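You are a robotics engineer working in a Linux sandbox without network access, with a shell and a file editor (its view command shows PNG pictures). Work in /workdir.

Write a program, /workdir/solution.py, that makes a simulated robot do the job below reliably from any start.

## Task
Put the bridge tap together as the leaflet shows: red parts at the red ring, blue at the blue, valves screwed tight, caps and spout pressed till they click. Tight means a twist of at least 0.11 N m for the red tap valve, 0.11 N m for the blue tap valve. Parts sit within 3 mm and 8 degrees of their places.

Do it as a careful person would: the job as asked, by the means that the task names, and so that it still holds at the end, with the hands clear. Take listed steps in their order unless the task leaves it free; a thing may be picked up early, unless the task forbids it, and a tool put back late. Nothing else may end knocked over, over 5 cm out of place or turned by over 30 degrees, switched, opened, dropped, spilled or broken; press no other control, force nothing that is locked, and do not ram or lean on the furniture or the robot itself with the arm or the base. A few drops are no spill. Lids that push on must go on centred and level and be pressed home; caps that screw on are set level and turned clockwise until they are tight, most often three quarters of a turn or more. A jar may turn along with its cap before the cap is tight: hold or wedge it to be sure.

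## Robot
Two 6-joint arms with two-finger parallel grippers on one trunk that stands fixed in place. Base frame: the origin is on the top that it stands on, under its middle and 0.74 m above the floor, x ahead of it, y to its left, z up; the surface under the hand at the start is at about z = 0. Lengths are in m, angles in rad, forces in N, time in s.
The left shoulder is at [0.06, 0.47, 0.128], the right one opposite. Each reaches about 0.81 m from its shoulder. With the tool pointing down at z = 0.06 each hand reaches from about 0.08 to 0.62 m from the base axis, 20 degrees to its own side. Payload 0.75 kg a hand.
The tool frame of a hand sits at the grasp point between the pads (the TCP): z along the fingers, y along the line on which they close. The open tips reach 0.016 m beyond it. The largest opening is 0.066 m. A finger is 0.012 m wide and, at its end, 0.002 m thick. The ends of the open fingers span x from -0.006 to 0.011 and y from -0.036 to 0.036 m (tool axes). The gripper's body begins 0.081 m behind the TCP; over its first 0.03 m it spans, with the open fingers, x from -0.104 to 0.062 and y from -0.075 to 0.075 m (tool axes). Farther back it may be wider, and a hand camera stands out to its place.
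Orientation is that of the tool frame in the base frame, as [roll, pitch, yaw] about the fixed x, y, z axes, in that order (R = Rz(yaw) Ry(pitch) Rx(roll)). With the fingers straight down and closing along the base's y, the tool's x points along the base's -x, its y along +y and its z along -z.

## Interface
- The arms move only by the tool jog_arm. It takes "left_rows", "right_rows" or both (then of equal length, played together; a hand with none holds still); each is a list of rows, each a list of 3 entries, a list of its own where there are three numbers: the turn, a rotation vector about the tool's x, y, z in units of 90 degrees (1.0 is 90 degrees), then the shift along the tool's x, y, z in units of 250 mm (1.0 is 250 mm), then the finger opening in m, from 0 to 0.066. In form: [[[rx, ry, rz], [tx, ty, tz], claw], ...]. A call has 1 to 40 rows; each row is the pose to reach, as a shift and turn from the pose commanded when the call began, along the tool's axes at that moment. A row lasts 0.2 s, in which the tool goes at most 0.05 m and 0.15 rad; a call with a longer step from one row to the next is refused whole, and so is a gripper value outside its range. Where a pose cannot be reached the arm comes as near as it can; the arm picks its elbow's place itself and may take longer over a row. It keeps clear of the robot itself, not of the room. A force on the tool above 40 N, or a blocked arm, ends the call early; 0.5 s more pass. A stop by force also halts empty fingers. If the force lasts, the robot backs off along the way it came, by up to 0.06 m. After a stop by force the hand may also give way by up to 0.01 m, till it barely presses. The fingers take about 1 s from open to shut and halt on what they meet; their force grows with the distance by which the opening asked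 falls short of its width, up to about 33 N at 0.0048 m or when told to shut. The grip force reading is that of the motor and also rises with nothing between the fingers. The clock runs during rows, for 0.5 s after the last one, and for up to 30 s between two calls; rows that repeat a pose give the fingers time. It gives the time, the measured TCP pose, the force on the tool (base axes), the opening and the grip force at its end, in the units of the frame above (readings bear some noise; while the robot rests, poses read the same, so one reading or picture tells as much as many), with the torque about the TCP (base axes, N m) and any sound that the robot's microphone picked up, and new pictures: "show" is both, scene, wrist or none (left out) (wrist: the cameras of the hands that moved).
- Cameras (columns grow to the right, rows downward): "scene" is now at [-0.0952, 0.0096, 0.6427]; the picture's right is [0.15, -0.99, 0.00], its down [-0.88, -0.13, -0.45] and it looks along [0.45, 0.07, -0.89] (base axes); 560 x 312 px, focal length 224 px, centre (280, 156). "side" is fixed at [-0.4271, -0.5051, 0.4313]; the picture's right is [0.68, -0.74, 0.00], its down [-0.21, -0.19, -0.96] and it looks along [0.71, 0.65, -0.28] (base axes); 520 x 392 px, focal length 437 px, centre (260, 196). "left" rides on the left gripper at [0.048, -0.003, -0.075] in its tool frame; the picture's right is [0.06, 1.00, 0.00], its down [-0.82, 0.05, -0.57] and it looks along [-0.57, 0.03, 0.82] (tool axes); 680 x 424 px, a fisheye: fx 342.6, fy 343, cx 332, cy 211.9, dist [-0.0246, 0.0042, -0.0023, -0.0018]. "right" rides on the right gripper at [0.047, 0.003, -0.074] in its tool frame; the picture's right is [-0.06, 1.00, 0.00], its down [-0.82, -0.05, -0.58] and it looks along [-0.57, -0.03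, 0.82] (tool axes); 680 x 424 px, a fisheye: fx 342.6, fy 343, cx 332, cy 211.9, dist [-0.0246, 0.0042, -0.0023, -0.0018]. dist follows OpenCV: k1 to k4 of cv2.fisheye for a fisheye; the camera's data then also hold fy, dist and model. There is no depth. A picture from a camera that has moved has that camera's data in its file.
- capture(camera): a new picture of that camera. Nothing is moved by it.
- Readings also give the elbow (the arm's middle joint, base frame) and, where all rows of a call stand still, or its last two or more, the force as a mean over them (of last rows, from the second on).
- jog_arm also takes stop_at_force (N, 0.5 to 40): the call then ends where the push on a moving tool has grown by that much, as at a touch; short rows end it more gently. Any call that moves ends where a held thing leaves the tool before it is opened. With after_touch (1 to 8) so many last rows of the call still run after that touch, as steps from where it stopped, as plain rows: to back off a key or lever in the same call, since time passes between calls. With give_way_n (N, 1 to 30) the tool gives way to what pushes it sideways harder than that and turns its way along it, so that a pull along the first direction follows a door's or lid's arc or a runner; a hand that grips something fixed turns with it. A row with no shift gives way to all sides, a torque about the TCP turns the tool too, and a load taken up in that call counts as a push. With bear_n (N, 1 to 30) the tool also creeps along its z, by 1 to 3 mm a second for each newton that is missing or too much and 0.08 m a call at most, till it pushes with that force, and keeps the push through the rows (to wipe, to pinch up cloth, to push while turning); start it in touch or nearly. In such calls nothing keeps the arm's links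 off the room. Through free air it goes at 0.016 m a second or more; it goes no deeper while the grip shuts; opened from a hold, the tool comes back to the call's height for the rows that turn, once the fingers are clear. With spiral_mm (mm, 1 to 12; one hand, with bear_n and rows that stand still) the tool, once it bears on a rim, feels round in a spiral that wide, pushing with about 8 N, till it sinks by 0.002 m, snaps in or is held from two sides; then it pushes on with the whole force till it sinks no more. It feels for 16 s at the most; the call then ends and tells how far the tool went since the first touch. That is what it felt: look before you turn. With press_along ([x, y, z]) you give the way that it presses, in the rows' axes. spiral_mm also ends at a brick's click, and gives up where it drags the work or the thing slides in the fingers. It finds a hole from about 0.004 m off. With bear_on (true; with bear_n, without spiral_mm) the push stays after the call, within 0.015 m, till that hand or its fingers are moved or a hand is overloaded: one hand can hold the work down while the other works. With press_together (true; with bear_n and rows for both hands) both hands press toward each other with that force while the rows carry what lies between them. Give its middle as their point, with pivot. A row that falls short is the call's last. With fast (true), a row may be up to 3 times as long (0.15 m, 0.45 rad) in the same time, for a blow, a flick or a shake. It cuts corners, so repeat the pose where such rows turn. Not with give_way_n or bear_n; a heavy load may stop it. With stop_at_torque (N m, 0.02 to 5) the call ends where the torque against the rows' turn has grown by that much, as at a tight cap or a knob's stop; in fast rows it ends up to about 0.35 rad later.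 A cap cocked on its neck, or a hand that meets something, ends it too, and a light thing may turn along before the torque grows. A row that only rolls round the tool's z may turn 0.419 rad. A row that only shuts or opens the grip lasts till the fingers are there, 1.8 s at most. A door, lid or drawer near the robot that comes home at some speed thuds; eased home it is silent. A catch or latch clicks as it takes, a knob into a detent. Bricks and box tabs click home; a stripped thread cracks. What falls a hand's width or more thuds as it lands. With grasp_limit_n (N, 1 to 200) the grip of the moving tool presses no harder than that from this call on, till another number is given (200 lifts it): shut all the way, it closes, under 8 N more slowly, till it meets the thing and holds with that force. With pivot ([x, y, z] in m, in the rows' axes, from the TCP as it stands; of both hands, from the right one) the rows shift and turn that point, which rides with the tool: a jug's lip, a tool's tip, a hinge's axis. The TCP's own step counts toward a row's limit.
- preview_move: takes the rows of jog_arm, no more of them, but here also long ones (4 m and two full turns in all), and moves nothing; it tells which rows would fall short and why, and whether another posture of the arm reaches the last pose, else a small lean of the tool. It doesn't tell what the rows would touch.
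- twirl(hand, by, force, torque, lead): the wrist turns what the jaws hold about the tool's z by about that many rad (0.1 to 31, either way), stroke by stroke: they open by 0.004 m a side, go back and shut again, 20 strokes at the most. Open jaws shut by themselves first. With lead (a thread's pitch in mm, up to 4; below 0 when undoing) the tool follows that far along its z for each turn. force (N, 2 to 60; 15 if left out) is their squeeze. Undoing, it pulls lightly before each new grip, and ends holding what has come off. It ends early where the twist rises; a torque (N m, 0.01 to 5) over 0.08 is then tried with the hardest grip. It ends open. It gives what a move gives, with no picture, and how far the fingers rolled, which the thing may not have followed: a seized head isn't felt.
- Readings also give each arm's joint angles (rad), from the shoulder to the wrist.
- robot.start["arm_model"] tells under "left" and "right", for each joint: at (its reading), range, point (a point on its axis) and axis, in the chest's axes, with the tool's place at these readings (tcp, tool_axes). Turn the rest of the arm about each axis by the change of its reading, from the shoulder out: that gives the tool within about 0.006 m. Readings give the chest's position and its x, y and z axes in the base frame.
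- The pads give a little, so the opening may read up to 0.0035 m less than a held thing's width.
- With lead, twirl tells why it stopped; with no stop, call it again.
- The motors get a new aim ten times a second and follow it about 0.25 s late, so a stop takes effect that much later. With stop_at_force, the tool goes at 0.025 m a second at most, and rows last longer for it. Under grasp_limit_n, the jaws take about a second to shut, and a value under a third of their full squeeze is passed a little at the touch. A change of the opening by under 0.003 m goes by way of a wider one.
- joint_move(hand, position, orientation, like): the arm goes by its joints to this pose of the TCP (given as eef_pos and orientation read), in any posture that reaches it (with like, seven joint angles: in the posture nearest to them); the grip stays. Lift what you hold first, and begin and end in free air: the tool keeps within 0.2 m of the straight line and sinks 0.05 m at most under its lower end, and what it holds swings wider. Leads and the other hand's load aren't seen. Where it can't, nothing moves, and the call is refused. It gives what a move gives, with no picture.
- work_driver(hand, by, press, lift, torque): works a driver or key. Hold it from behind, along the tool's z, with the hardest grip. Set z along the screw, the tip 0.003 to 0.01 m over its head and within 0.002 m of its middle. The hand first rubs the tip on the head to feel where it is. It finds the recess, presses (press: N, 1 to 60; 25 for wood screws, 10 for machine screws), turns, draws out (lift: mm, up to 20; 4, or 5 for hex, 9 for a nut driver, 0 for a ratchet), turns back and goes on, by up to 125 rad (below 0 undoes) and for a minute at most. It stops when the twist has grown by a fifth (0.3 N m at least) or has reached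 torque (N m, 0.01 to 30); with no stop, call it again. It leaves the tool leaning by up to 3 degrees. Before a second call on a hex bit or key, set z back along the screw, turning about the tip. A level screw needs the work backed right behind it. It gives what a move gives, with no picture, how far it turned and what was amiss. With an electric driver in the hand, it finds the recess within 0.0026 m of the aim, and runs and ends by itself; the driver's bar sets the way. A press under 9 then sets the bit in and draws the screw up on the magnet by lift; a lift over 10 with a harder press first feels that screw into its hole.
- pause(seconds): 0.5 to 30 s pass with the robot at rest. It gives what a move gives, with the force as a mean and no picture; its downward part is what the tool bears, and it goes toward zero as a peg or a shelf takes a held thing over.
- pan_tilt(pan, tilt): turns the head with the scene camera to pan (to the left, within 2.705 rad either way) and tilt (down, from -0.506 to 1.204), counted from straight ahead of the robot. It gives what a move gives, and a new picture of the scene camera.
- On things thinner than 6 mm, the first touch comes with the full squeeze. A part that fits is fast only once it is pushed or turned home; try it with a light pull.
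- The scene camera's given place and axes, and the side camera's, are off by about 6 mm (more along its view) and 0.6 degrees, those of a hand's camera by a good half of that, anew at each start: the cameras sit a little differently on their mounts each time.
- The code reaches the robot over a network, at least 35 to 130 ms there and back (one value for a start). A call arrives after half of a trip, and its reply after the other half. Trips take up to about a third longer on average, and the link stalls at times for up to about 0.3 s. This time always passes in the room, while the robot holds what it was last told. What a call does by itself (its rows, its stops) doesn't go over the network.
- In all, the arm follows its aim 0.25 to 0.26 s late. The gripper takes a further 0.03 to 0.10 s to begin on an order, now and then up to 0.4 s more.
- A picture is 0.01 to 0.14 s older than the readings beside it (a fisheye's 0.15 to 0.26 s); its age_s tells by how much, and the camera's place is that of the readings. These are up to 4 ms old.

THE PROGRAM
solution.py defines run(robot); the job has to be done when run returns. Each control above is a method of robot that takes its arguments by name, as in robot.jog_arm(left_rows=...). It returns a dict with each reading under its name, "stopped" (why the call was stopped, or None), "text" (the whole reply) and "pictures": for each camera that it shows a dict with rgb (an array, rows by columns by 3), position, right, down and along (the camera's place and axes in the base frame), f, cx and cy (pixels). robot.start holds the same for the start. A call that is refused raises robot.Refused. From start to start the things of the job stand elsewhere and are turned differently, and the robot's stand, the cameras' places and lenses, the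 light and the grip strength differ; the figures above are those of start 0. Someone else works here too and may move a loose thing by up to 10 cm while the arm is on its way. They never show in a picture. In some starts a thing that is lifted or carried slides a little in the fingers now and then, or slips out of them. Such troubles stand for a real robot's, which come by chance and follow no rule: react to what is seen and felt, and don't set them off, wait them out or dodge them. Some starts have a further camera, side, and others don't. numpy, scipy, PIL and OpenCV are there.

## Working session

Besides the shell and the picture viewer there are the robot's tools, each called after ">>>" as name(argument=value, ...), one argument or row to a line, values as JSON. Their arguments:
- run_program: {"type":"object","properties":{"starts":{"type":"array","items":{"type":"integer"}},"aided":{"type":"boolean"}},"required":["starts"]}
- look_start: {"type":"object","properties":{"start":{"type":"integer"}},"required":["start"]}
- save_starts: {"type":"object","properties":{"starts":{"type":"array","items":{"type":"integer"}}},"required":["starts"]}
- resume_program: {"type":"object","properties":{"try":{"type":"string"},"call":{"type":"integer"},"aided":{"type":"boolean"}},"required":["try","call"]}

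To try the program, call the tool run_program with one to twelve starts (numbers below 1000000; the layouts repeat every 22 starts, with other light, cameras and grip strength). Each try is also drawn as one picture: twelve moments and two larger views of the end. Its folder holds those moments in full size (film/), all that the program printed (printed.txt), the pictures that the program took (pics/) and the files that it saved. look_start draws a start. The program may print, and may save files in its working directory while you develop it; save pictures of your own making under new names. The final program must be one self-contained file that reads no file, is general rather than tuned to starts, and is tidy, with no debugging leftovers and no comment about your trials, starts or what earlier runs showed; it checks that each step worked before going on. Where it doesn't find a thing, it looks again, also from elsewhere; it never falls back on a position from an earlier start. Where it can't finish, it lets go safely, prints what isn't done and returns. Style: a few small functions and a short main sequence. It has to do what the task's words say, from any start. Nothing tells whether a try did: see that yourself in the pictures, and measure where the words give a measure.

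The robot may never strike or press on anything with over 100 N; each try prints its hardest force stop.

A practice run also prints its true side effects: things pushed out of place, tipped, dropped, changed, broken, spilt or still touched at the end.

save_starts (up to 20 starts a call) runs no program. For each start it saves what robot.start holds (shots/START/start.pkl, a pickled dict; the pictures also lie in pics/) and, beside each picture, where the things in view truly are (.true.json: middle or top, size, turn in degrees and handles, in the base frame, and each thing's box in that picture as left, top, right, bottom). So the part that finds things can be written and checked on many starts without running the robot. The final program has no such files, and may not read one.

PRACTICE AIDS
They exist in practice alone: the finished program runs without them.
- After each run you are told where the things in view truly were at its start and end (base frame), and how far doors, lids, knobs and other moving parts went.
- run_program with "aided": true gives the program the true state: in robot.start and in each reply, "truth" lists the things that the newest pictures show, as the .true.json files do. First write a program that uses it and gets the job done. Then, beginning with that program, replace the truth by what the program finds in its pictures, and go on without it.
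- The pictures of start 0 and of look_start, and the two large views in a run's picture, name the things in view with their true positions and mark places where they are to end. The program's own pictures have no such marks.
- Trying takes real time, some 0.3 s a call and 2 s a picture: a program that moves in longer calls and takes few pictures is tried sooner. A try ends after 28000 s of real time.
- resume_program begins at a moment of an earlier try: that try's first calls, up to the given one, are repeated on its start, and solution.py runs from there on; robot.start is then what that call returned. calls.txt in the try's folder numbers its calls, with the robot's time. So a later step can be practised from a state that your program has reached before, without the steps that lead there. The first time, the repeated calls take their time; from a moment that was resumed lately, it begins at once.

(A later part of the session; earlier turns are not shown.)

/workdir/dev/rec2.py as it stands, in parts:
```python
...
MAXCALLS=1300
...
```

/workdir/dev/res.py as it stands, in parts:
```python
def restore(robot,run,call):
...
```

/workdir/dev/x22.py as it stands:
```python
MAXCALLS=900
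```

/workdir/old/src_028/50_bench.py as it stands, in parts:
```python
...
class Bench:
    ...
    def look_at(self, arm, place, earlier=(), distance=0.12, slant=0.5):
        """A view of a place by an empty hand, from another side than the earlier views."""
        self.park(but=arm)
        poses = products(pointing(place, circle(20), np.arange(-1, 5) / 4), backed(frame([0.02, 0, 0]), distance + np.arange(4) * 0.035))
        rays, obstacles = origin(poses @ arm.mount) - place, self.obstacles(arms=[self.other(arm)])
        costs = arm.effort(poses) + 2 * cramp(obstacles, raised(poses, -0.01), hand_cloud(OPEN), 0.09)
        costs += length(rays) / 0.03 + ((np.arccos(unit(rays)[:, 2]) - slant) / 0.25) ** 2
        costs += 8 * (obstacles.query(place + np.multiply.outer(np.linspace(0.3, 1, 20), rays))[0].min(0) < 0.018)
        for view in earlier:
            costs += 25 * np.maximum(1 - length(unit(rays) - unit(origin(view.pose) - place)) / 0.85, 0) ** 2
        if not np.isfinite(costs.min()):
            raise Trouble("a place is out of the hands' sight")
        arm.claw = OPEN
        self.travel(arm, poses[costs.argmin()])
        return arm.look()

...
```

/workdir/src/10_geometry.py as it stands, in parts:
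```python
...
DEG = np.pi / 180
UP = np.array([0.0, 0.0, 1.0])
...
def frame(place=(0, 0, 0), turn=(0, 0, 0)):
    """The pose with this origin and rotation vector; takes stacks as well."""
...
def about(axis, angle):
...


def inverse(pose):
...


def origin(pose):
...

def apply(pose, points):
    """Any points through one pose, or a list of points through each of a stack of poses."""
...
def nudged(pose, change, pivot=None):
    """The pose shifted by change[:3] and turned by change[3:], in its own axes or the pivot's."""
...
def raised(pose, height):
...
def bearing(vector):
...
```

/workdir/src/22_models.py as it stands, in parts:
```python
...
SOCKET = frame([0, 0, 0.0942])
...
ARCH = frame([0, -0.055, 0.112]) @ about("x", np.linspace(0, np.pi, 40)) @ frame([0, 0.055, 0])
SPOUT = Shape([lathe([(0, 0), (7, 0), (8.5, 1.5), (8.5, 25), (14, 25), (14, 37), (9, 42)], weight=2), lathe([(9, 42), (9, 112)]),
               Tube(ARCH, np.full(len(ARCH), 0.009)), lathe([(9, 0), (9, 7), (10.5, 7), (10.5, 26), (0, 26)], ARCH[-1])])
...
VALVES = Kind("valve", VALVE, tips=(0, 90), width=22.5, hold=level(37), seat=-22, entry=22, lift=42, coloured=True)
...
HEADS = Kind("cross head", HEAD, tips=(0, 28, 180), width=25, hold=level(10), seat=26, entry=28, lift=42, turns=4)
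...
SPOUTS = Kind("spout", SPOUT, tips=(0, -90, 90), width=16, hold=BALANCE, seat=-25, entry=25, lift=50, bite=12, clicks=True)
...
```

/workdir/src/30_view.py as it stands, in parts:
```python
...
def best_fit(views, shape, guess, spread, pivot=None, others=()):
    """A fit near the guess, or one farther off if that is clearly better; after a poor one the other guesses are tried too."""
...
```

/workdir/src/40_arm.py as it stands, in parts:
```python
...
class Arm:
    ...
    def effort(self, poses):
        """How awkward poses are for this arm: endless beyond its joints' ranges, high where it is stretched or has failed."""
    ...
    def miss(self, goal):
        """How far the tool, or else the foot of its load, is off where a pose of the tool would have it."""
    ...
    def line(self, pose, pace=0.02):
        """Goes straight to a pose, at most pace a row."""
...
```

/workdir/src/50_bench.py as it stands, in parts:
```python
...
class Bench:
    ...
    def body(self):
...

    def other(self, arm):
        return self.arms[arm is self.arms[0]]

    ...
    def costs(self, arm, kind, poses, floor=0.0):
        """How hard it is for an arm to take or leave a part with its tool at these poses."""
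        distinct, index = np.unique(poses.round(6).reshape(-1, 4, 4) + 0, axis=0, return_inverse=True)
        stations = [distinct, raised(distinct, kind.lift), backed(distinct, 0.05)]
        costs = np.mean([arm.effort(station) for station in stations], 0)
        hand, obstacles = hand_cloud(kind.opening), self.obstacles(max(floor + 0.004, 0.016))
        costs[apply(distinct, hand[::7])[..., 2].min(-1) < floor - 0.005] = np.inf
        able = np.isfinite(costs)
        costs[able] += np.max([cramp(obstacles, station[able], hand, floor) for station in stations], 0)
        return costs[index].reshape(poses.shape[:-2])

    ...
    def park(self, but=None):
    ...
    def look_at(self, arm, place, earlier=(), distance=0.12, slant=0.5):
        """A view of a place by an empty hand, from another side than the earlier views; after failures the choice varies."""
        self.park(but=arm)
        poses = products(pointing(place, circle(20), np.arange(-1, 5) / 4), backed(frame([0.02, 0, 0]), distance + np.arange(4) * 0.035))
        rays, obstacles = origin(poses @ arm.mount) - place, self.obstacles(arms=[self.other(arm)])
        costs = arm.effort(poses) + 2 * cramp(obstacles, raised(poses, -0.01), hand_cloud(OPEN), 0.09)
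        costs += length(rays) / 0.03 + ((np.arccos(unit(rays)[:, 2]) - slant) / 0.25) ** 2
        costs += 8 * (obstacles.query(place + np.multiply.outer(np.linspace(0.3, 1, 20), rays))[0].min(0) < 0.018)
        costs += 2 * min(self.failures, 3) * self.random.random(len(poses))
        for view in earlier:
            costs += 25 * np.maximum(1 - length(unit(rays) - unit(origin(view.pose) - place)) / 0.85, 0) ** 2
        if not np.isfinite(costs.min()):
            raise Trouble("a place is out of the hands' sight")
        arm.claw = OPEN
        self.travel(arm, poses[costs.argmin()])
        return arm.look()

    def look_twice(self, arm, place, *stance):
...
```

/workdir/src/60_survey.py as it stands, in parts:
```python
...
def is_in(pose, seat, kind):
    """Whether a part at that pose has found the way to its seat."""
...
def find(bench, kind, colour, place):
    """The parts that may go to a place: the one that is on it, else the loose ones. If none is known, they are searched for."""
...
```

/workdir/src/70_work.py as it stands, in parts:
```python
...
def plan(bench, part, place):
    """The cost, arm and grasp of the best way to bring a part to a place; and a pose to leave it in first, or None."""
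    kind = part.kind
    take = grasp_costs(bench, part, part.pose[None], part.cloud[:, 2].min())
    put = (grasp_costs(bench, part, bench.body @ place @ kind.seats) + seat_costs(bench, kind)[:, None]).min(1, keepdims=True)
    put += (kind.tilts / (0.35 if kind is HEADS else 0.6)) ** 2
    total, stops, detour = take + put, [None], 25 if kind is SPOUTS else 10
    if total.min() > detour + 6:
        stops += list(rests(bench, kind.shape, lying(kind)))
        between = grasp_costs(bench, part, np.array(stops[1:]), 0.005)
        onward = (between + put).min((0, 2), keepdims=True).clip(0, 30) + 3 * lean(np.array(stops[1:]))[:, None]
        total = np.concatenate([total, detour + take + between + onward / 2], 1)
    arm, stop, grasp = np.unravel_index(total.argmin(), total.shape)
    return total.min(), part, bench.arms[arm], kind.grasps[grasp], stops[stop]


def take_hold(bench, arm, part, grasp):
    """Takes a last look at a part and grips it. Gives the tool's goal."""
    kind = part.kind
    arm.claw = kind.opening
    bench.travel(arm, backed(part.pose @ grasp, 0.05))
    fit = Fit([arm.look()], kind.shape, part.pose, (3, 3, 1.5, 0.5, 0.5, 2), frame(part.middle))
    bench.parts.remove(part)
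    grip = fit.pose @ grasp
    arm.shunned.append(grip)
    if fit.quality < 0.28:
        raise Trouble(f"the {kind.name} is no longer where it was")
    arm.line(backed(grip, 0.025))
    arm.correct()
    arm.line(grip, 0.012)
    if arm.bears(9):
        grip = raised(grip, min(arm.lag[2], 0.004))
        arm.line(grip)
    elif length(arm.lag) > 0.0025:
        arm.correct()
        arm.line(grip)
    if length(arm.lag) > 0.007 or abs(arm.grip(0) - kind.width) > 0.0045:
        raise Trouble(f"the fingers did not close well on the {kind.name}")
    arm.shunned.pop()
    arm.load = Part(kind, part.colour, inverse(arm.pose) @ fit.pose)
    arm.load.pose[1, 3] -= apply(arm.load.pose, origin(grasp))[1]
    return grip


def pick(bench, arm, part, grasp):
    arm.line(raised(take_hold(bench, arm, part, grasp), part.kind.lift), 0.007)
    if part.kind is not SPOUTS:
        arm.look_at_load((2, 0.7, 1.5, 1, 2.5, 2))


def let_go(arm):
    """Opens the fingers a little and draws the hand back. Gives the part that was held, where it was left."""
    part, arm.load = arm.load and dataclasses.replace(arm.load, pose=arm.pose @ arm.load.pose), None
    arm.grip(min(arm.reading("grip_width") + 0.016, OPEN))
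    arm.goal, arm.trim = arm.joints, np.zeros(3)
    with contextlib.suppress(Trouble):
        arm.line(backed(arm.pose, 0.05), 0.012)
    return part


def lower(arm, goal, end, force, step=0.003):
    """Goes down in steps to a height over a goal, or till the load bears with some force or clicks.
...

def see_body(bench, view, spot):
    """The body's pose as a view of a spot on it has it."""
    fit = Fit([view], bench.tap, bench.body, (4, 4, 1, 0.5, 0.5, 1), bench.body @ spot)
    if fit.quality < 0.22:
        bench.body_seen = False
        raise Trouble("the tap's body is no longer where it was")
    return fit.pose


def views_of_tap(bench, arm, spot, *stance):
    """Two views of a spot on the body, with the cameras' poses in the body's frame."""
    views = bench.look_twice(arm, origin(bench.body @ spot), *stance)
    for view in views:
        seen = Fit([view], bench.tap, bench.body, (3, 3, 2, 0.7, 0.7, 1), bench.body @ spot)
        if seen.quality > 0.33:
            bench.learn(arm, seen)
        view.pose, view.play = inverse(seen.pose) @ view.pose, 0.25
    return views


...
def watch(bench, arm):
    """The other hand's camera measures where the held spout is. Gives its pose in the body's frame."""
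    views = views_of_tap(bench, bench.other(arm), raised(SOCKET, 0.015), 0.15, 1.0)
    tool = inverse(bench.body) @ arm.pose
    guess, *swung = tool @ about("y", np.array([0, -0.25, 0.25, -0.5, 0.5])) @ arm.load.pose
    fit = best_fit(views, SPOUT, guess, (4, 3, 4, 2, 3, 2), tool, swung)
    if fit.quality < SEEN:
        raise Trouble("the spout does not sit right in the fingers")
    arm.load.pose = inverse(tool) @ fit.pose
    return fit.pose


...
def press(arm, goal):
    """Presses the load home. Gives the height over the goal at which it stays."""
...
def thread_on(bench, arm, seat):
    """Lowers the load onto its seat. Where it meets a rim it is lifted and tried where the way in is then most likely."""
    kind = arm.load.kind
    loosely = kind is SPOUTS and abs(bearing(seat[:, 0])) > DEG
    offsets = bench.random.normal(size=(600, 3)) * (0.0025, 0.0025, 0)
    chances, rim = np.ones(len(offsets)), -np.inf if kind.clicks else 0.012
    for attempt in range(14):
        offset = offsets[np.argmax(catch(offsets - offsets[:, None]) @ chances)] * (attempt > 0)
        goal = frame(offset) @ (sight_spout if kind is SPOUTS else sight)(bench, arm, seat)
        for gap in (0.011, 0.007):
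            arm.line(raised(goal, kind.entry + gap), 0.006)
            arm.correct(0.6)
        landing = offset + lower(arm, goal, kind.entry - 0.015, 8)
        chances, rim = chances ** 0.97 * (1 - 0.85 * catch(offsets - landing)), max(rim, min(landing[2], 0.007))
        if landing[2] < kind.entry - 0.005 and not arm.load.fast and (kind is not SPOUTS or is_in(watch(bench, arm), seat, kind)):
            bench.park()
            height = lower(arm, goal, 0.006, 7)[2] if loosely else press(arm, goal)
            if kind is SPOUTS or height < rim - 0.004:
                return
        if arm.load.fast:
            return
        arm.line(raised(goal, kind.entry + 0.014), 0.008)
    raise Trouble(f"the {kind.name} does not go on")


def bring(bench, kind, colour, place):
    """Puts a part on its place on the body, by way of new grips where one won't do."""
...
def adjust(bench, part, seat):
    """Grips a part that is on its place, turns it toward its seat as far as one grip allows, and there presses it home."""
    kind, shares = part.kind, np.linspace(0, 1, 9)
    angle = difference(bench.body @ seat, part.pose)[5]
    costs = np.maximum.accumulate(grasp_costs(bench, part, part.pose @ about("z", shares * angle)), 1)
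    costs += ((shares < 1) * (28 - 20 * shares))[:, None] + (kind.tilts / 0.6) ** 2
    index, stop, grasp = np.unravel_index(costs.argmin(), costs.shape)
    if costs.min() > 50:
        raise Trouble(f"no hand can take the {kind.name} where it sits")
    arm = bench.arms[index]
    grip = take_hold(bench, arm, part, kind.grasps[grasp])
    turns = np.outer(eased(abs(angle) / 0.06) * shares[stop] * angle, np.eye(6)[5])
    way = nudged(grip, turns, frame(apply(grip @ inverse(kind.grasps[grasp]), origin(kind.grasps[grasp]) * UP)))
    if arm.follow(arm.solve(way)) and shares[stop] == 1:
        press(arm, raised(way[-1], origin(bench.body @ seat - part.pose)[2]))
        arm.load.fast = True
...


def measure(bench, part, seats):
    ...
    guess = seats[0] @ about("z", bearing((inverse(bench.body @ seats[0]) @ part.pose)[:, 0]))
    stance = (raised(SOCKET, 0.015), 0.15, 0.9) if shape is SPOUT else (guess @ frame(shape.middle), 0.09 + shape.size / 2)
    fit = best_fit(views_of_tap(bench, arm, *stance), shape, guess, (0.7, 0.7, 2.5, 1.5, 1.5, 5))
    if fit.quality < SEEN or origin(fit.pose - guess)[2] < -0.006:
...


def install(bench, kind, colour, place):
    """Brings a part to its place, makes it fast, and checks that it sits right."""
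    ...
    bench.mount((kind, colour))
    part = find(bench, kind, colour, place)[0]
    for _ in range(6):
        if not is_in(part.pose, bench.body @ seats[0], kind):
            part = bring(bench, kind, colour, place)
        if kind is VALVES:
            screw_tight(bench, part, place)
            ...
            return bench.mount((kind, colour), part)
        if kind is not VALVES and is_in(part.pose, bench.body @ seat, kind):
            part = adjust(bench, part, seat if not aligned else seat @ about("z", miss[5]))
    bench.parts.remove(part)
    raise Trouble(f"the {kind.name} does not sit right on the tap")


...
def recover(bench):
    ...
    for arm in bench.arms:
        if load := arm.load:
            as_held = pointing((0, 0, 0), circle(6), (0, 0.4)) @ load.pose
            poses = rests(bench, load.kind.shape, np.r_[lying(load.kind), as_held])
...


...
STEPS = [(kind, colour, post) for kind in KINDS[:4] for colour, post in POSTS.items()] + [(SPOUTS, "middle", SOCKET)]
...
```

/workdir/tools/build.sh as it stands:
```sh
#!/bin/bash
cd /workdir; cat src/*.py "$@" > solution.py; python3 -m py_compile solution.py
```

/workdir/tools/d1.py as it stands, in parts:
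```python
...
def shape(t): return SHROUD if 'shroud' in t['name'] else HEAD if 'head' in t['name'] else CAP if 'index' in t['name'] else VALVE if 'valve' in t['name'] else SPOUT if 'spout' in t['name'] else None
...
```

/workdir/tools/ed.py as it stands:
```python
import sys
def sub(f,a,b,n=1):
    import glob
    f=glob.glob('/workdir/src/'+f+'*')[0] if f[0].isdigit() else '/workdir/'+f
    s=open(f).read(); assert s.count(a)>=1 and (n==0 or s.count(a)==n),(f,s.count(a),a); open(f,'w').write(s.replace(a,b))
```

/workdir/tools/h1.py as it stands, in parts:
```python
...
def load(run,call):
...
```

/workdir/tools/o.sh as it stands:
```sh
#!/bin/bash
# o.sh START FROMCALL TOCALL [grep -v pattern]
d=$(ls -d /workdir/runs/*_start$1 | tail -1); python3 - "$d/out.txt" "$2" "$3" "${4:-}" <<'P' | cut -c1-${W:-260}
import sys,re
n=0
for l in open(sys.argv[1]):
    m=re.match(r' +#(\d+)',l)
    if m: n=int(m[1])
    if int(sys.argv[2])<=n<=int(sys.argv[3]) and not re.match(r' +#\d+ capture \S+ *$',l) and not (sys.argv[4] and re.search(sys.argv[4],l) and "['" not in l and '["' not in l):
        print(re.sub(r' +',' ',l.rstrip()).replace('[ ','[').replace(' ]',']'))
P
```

```bash
cd /workdir; cp -r src old/src_030; cd tools; cat > /tmp/e.py <<'E'
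from ed import sub
sub('50','''        costs = np.mean([arm.effort(station) for station in stations], 0)
''','''        costs = np.mean([arm.effort(station) for station in stations], 0)
        costs += sum(6 * np.isinf(arm.effort(stations[1] @ about("y", tip))) for tip in (-0.1, 0.1))  # a part may tip in the grip
''')
sub('50','''        costs += 2 * min(self.failures, 3) * self.random.random(len(poses))
''','''        costs += self.variety(len(poses))
''')
sub('50','''    def other(self, arm):
''','''    def variety(self, shape):
        """Random costs that grow with the failures, so that a choice which has failed is not made over and over."""
        return 2 * min(self.failures, 3) * self.random.random(shape)

    def other(self, arm):
''')
sub('50','''from another side than the earlier views; after failures the choice varies."""''','''from another side than the earlier views."""''')
sub('70','''    put += (kind.tilts / (0.35 if kind is HEADS else 0.6)) ** 2
''','''    put += (kind.tilts / (0.35 if kind is HEADS else 0.6)) ** 2 + bench.variety(put.shape)
''')
sub('70','''frame(part.middle))
    bench.parts.remove(part)
''','''frame(part.middle))
''')
sub('70','''    arm.line(raised(take_hold(bench, arm, part, grasp), part.kind.lift), 0.007)
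''','''    """Lifts a part. If that fails, the part has to be found anew."""
    try:
        arm.line(raised(take_hold(bench, arm, part, grasp), part.kind.lift), 0.007)
    finally:
        bench.parts.remove(part)
''')
sub('70','''def views_of_tap(bench, arm, spot, *stance):
    """Two views of a spot on the body, with the cameras' poses in the body's frame."""
    views = bench.look_twice(arm, origin(bench.body @ spot), *stance)
    for view in views:
''','''def views_of_tap(bench, arm, stances):
    """Views of spots on the tap, each from a distance and slant, with the cameras' poses in the body's frame."""
    views = []
    for spot, *stance in stances:
        views.append(bench.look_at(arm, origin(bench.body @ spot), views, *stance))
    for view, (spot, *_) in zip(views, stances):
''')
sub('70','''views_of_tap(bench, bench.other(arm), raised(SOCKET, 0.015), 0.15, 1.0)''','''views_of_tap(bench, bench.other(arm), [AT_SOCKET] * 2)''')
sub('70','''def see_body(bench''','''AT_SOCKET = raised(SOCKET, 0.015), 0.15, 1.0


def see_body(bench''')
sub('70','''    stance = (raised(SOCKET, 0.015), 0.15, 0.9) if shape is SPOUT else (guess @ frame(shape.middle), 0.09 + shape.size / 2)
    fit = best_fit(views_of_tap(bench, arm, *stance), shape''','''    stances = [(guess @ frame(shape.middle), 0.09 + shape.size / 2, 0.5)] * 2
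    if shape is SPOUT:
        stances = [(guess @ ARCH[20], 0.09, 0.3), AT_SOCKET]
    fit = best_fit(views_of_tap(bench, arm, stances), shape''')
sub('70','''    loosely = kind is SPOUTS and abs(bearing(seat[:, 0])) > DEG
''','')
sub('70','''        if landing[2] < kind.entry - 0.005 and not arm.load.fast and (kind is not SPOUTS or is_in(watch(bench, arm), seat, kind)):
            bench.park()
            height = lower(arm, goal, 0.006, 7)[2] if loosely else press(arm, goal)
            if kind is SPOUTS or height < rim - 0.004:
                return
        if arm.load.fast:
            return
''','''        sunk = landing[2] < kind.entry - 0.005 and not arm.load.fast
        if sunk and kind is SPOUTS and is_in(watch(bench, arm), seat, kind):
            bench.park()
            lower(arm, goal, 0.006, 7)  # it stays loose until it is seen to point the right way, as the click locks it
            return
        if sunk and kind is not SPOUTS and press(arm, goal) < rim - 0.004 or arm.load.fast:
            return
''')
sub('70','''    way = nudged(grip, turns, frame(apply(grip @ inverse(kind.grasps[grasp]), origin(kind.grasps[grasp]) * UP)))
''','''    way = nudged(grip, turns, frame(apply(grip @ inverse(kind.grasps[grasp]), origin(kind.grasps[grasp]) * UP)))
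    bench.parts.remove(part)
''')
sub('70','''        if not is_in(part.pose, bench.body @ seats[0], kind):
            part = bring(bench, kind, colour, place)
''','''        if locked or not is_in(part.pose, bench.body @ seats[0], kind):
            part = bring(bench, kind, colour, place)
''')
sub('70','''    part = find(bench, kind, colour, place)[0]
''','''    part, locked = find(bench, kind, colour, place)[0], False
''')
sub('70','''        if kind is not VALVES and is_in(part.pose, bench.body @ seat, kind):
            part = adjust(bench, part, seat if not aligned else seat @ about("z", miss[5]))
    bench.parts.remove(part)
''','''        locked = kind is SPOUTS and part.fast and not aligned
        if kind is not VALVES and not locked and is_in(part.pose, bench.body @ seat, kind):
            part = adjust(bench, part, seat if kind in (HEADS, SPOUTS) else seat @ about("z", miss[5]))
    if kind is not SPOUTS:
        bench.parts.remove(part)
''')
sub('70','''        if load := arm.load:
            as_held''','''        load = arm.load
        if load and any(is_in(arm.pose @ load.pose, bench.body @ place @ kind.seats[0], kind) for kind, _, place in STEPS if kind is load.kind):
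            bench.parts.append(let_go(arm))
        elif load:
            as_held''')
E
python3 /tmp/e.py; cat > ../dev/x25.py <<'E'
FROM=[('030_start100',379)]; MAXCALLS=130
def main(robot):
    bench=restore(robot,*FROM[0])
    p=[p for p in bench.parts if p.kind is SPOUTS][0]; p.fast=True; p.pose=bench.body@SOCKET@SPOUTS.seats[0]@about('z',4*DEG)
    install(bench,*STEPS[8]); bench.park()
E
./build.sh dev/rec2.py dev/res.py dev/x25.py; sed -n '420,426p' /workdir/runs/030_start100/calls.txt | cut -c1-150
```

```text
420 968.2 s capture
421 971.8 s jog_arm
422 971.9 s capture
423 983.4 s jog_arm
424 987.0 s jog_arm
425 987.0 s capture
426 988.9 s jog_armTraceback (most recent call last):
  File "/tmp/e.py", line 1, in <module>
    from ed import sub
ModuleNotFoundError: No module named 'ed'
```

```bash
cd /workdir/tools; PYTHONPATH=. python3 /tmp/e.py && ./build.sh dev/rec2.py dev/res.py dev/x25.py
```

```text
(no output)
```

>>> resume_program(
  try="030_start100",
  call=421,
  aided=true,
)

```text
start 100: the program ran to its end; ended at 1118 s after 72 calls; force stops 0; side effects: none; picture: runs/031_start100/film.png
truly, at the start (base frame, m): bridge tap body middle [0.258, 0.084, 0.047], turned 31.0 degrees; valve shroud middle [0.277, 0.441, 0.022], turned 151.0 degrees; cross head middle [0.564, 0.428, 0.01], turned -164.0 degrees; valve shroud middle [0.227, 0.381, 0.022], turned -9.0 degrees; cross head middle [0.187, 0.284, 0.019], turned 9.0 degrees; red tap valve middle [0.497, 0.364, 0.041], turned -12.0 degrees; red index cap middle [0.256, -0.13, 0.017], turned 171.0 degrees; blue tap valve middle [0.385, 0.269, 0.05], turned 26.0 degrees; blue index cap middle [0.433, -0.206, 0.017], turned -66.0 degrees; swan neck spout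 middle [0.344, -0.275, 0.102], turned -97.0 degrees; bridge tap parts board middle [0.325, 0.375, 0.021], turned -90.0 degrees; bridge tap parts board middle [0.308, -0.23, 0.05], turned -97.0 degrees; bridge tap leaflet middle [0.62, -0.001, 0.133], turned -82.0 degrees
truly, at the end (base frame, m): bridge tap body middle [0.256, 0.087, 0.047], turned 29.0 degrees; valve shroud middle [0.321, 0.124, 0.099], turned 150.0 degrees; cross head middle [0.19, 0.05, 0.122], turned -150.0 degrees; valve shroud middle [0.19, 0.05, 0.099], turned -7.0 degrees; cross head middle [0.321, 0.123, 0.122], turned 29.0 degrees; red tap valve middle [0.19, 0.05, 0.099], turned -15.0 degrees; red index cap middle [0.19, 0.05, 0.14], turned -160.0 degrees; blue tap valve middle [0.321, 0.124, 0.099], turned 23.0 degrees; blue index cap middle [0.321, 0.124, 0.14], turned 41.0 degrees; swan neck spout middle [0.281, 0.04, 0.157], turned 28.0 degrees; bridge tap parts board middle [0.325, 0.375, 0.021], turned -90.0 degrees; brown spares box left lid wing middle [0.439, -0.609, 0.002], turned to 0.0 degrees (shut 90.0, open 0.0); bridge tap parts board middle [0.308, -0.23, 0.05], turned -97.0 degrees; brown spares box tuck flap middle [0.56, -0.518, 0.002], turned to -0.0 degrees (shut 90.0, open 0.0); brown spares box left back ear middle [0.425, -0.708, 0.002], turned to 0.0 degrees (shut 90.0, open 0.0); brown spares box lid middle [0.56, -0.611, 0.002], turned to -0.0 degrees (shut 90.0, open 0.0)
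truly, parts that move: brown spares box left lid wing turns from 90 (shut) to 0 (open) degrees: 0 at the start, 0 to 0 on the way, 0 at the end; brown spares box tuck flap turns from 90 (shut) to 0 (open) degrees: -0 at the start, -0 to -0 on the way, -0 at the end; brown spares box left back ear turns from 90 (shut) to 0 (open) degrees: 0 at the start, 0 to 0 on the way, 0 at the end; brown spares box lid turns from 90 (shut) to 0 (open) degrees: -0 at the start, -0 to -0 on the way, -0 at the end
```

```bash
cd /workdir/tools; W=190 ./o.sh 100 0 80 'views_of_tap|fit watch' | head -100
```

```text
== install middle spout @0
== measure
 #1 t973 joint r 0 [179.4 56.4 231.3] lag [-0.6 0.1 0.4] F [-0.5 -0.8 -2.6] Tz 0.13 w65.9
 #2 t976 r 11 [279.9 -22.8 305.5] lag [-0.3 -0.1 -0.1] F [6.3 13.4 6.5] Tz 0.03 w65.9
 #4 t979 r 7 [198.3 -13.1 203.6] lag [-0.2 -1.2 -1.8] F [1.3 12.1 1.1] Tz -0.14 w65.9
 fit measure SPOUT R1 R2 q0.49 [0.8 1.2 67.2] lean 0.2@-115 yaw 6.5 chg [0.9 1.2 -2.] [0.2 -0.1 2.5] TRUE d[-0.9 0.8 -2.] yaw 38.0 tilt 0 z 0.069
 fit measure SPOUT R1 R2 q0.51 [1.5 1.8 67.3] lean 0.5@-130 yaw 6.5 chg [1.7 1.7 -1.9] [0.4 -0.4 2.5] TRUE d[-0.6 1.2 -2.1] yaw 38.0 tilt 0 z 0.069
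 PLAN cost 2.0 left False cpu 10
== take_hold left spout [266.3 83.2 67.2] lean 0.2@-85 yaw 36.0 grasp z167 az-90 tilt26
 #6 t994 r 17 [316. -466.1 303.7] lag [0.1 1.4 1.9] F [1.5 0.9 -5.4] Tz -0.03 w65.9
 #7 t995 joint l 0 [315.5 465.7 303.9] lag [-0.5 -0. 0.5] F [0.8 0. 0.4] Tz -0.02 w65.9
 #8 t999 l 14 [278.6 67.2 278.3] lag [-0.4 2.2 -0.3] F [-4.3 9.6 -4.8] Tz 0.05 w34.0
 fit take_hold SPOUT L1 q0.54 [268.1 80.6 66.4] lean 0.2@-61 yaw 36.8 chg [2.5 -2.1 -0.9] [-0. 0.1 0.8] TRUE d[12.2 -6.2 -2.9] yaw 38.0 tilt 0 z 0.069
 #10 t1001 l 5 [287.3 54.3 255.9] lag [-0.6 0.3 0.6] F [-0.8 0.1 4.1] Tz 0.0 w34.0
 #11 t1002 l 6 [293.1 45.6 232.7] lag [-1.4 0.4 -0.2] F [0.6 -1.5 5.5] Tz 0.0 w34.0
 #12 t1004 l 1 [293.2 45.8 231.3] lag [-1.3 0.5 -1.6] F [0.3 -0.5 6.8] Tz 0.01 w14.0
 #13 t1006 l 11 [294.5 45.2 280.7] lag [-0.4 0.8 -2.] F [-7.6 11.8 -9.9] Tz 0.01 w14.0 ['heard: pop']
== thread_on
== sight_spout
== watch
 #14 t1011 r 16 [222.1 -51.9 229.2] lag [-0.6 0.2 -1.7] F [1.6 0.2 5.2] Tz 0.01 w65.9
 #16 t1017 r 20 [348.3 -31.5 170.6] lag [1.5 -2.4 -2.8] F [2.8 1.3 3.2] Tz 0.3 w65.9
 #18 t1020 l 5 [286.9 43.7 279.9] lag [-0.5 1.4 -3.4] F [8.3 -14.7 4.8] Tz 0.05 w14.0
 #19 t1022 l 5 [287. 44.3 266.9] lag [-0.4 2.2 -1.9] F [7.5 -14. 4.9] Tz 0.04 w14.0
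== watch
 #20 t1028 r 20 [222.2 -54.3 227.7] lag [-0.1 -2.4 -3.2] F [-0.5 -0.7 5.1] Tz 0.03 w65.9
 #22 t1031 r 10 [317.7 -77.5 191.1] lag [0.5 -1.1 -1.2] F [-7.9 -4.3 -1.2] Tz -0.22 w65.9
 #24 t1034 l 4 [286.9 43.7 267.3] lag [-1.8 1.8 -0.9] F [5.9 -13.5 4.4] Tz -0.01 w14.0
 #25 t1035 l 4 [288.2 43.1 266.9] lag [-0. 0.1 2.3] F [5.4 -10.1 4.5] Tz 0.01 w14.0
 #26 t1036 l 4 [288.3 43.5 260.] lag [-0.5 1. -1.4] F [5.7 -11.2 4.1] Tz -0.02 w14.0
 #27 t1038 l 4 [288.6 43.5 258.1] lag [-0.1 1. -0.3] F [4.9 -11.4 3.8] Tz 0.03 w14.0
 #28 t1039 l 4 [288.9 42.9 256.8] lag [0.5 -0.1 1.2] F [5.1 -10.7 5.9] Tz 0.01 w14.0
 #29 t1041 l 4 [288.9 43. 256.8] lag [1.1 -1.5 3.8] F [7. -13.4 6.7] Tz 0.01 w14.0
 #30 t1042 l 5 [289. 42.8 256.7] lag [2.1 -3. 6.3] F [5.4 -11. 9.4] Tz 0.02 w14.0
 #31 t1044 l 6 [290.1 41.9 268.2] lag [0.2 -1.1 -3.2] F [-6. 11.6 -9.5] Tz 0.0 w14.0
== sight_spout
== watch
 #32 t1047 r 10 [222.3 -52.8 229.7] lag [-0. -1. -1.2] F [4.6 9.6 1.8] Tz 0.06 w65.9
 #34 t1050 r 10 [318.4 -75.2 192.] lag [1.2 1.1 -0.3] F [-3.4 -3.6 0.7] Tz -0.11 w65.9
 #36 t1053 l 4 [288.5 44.5 263.9] lag [0.9 1. -3.] F [7.3 -14.4 2.8] Tz 0.01 w14.0
 #37 t1054 l 4 [287.2 44.2 261.6] lag [-0.2 0.9 -1.3] F [6.9 -14.5 4.3] Tz 0.0 w14.0
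 #38 t1056 l 5 [286.7 43.6 259.8] lag [-0.3 -0.2 -0.2] F [7.4 -11.9 3.9] Tz 0.02 w14.0
 #39 t1057 l 4 [286.8 43.5 257.6] lag [-0. -0.6 0.5] F [6.3 -12.6 4.2] Tz 0.02 w14.0
 #40 t1059 l 5 [287.1 43.6 253.7] lag [0.4 0.2 -0.3] F [7. -13.7 4.9] Tz 0.04 w14.0
 #41 t1060 l 5 [287.4 43.3 253.3] lag [1.2 -0.5 2.2] F [6.6 -10.7 3.2] Tz -0.02 w14.0
 #42 t1062 l 4 [287.3 43.8 249.] lag [1.2 -0. 0.9] F [7.3 -13.4 4.7] Tz -0.01 w14.0
 #43 t1063 l 5 [287.4 44. 245.8] lag [1.4 0.6 0.7] F [7.1 -12.6 3.7] Tz -0.01 w14.0
 #44 t1065 l 5 [287.2 43.8 241.9] lag [1. -0. 0.7] F [7.5 -12.7 5.] Tz 0.0 w14.0
== watch
 #45 t1069 r 13 [221.9 -53.3 231.3] lag [-0. -1.4 0.4] F [0.6 0.1 5.7] Tz 0.05 w65.9
 #47 t1072 r 7 [264.7 -84.5 190.7] lag [-0.7 -0. -1.6] F [-0.7 0.3 2.9] Tz -0.16 w65.9
 #49 t1078 r 18 [316.1 -467.3 303.2] lag [-0.1 0.8 2.1] F [0.8 0. -5.] Tz 0.01 w65.9
 #50 t1079 l 5 [286.2 44.8 240.] lag [0.3 0.7 2.8] F [5.4 -10.1 3.1] Tz -0.01 w14.0
 #51 t1080 l 1 [286.3 44.9 240.] lag [0.4 -0.1 2.6] F [4.2 -7.2 2.4] Tz -0.01 w30.0
 #52 t1082 l 8 [276.3 64.5 283.7] lag [1.5 0.1 -0.9] F [0.7 -0.8 -7.2] Tz 0.0 w30.0
== measure
 #53 t1085 l 5 [269.5 64.3 318.1] lag [0.4 -1.6 -0.3] F [-5.9 12.8 -12.2] Tz -0.1 w65.9
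 #55 t1088 l 8 [198.3 177.4 204.9] lag [1.8 1. -0.4] F [3.3 -8. 4.] Tz 0.14 w65.9
 fit measure SPOUT L2 L3 q0.42 [0. -0.3 69.] lean 3.3@-95 yaw 2.6 chg [0. -0.3 -0.2] [3.3 -0.4 2.3] TRUE d[1.2 -2.2 -2.3] yaw 31.0 tilt 2 z 0.065
 fit measure SPOUT L2 L3 q0.41 [-0.4 0.5 63.3] lean 10.1@-83 yaw 1.0 chg [-0.4 0.5 -5.9] [10. 1.1 0.6] TRUE d[5.5 -9.7 -15.3] yaw 31.0 tilt 2 z 0.065
== adjust
== take_hold left spout [265.3 81.7 69.] lean 3.3@-66 yaw 32.0 grasp z167 az-90 tilt26
 #57 t1094 l 8 [282.1 51.2 278.3] lag [0.4 -1.1 -0.6] F [-7.4 10.6 -8.] Tz 0.01 w34.0
 fit take_hold SPOUT L4 q0.61 [266.1 81. 67.8] lean 3.3@-60 yaw 30.2 chg [-0.1 -1.4 -1.2] [-0.2 0.4 -1.8] TRUE d[10.5 -8.4 -3.5] yaw 31.0 tilt 2 z 0.065
 #59 t1096 l 5 [287.2 44.5 254.4] lag [-0.7 1.2 -0.2] F [0.6 -2.3 6.2] Tz 0.07 w34.0
 #60 t1098 l 6 [292.5 35.4 231.4] lag [-0.4 0.4 -0.2] F [0.2 -1.6 4.5] Tz 0.02 w34.0
 #61 t1099 l 1 [292.9 35.5 230.5] lag [0.1 0.5 -1.1] F [-2. 2. 2.2] Tz 0.01 w14.3
 #62 t1100 l 4 [292.6 34.1 229.9] lag [0.2 0.1 -1.5] F [-2.8 4. 0.2] Tz 0.05 w14.3
 #63 t1102 l 5 [292.4 33.6 229.8] lag [0.5 -0.6 2.3] F [2.5 -5. 9.2] Tz 0.03 w14.3
 #64 t1104 l 5 [292.8 32.1 228.6] lag [1.9 -3.8 4.5] F [4.3 -6.9 13.6] Tz 0.04 w14.3
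 #65 t1105 l 5 [292.3 32.1 228.4] lag [2.3 -5.1 7.8] F [2.2 -3.8 13.9] Tz -0.01 w14.3 ['heard: snap']
 #66 t1106 l 1 [291.7 33.2 219.5] lag [0.6 -0.9 -0.1] F [-0.8 1.4 1.] Tz -0.01 w30.2
 #67 t1108 l 8 [283.6 50.6 265.9] lag [0.7 0.5 0.2] F [0.6 -0.9 -7.2] Tz 0.02 w30.2
== measure
 #68 t1111 l 5 [269. 65.6 318.3] lag [0.3 -0.2 -0.1] F [-7.1 12.5 -10.6] Tz -0.1 w65.9
 #70 t1114 l 8 [197.1 178.6 205.5] lag [0.7 2.1 0.2] F [3.5 -8. 3.8] Tz 0.12 w65.9
 fit measure SPOUT L5 L6 q0.40 [-0.2 -0.3 68.2] lean 1.6@-96 yaw -0.5 chg [-0.2 -0.3 -1.] [1.6 -0.2 -0.4] TRUE d[1.5 -2.4 -2.4] yaw 28.0 tilt 0 z 0.069
 fit measure SPOUT L5 L6 q0.40 [1.1 1.3 62.8] lean 7.8@-88 yaw -2.2 chg [1.1 1.3 -6.4] [7.8 0.4 -2.2] TRUE d[5.4 -8.7 -14.4] yaw 28.0 tilt 0 z 0.069
 #72 t1118 l 13 [317.4 468.1 300.6] lag [-0.5 -0.1 0.8] F [-7.3 -0.8 -8.8] Tz 0.07 w65.9
cpu 37.083579412
```

```bash
cd /workdir/tools; cat > /tmp/e.py <<'E'
from ed import sub
sub('70','''[(guess @ ARCH[20], 0.09, 0.3), AT_SOCKET]''','''[AT_SOCKET, (guess @ ARCH[20], 0.09, 0.3), AT_SOCKET]''')
E
PYTHONPATH=. python3 /tmp/e.py && ./build.sh dev/rec2.py dev/x22.py
```

```text
(no output)
```

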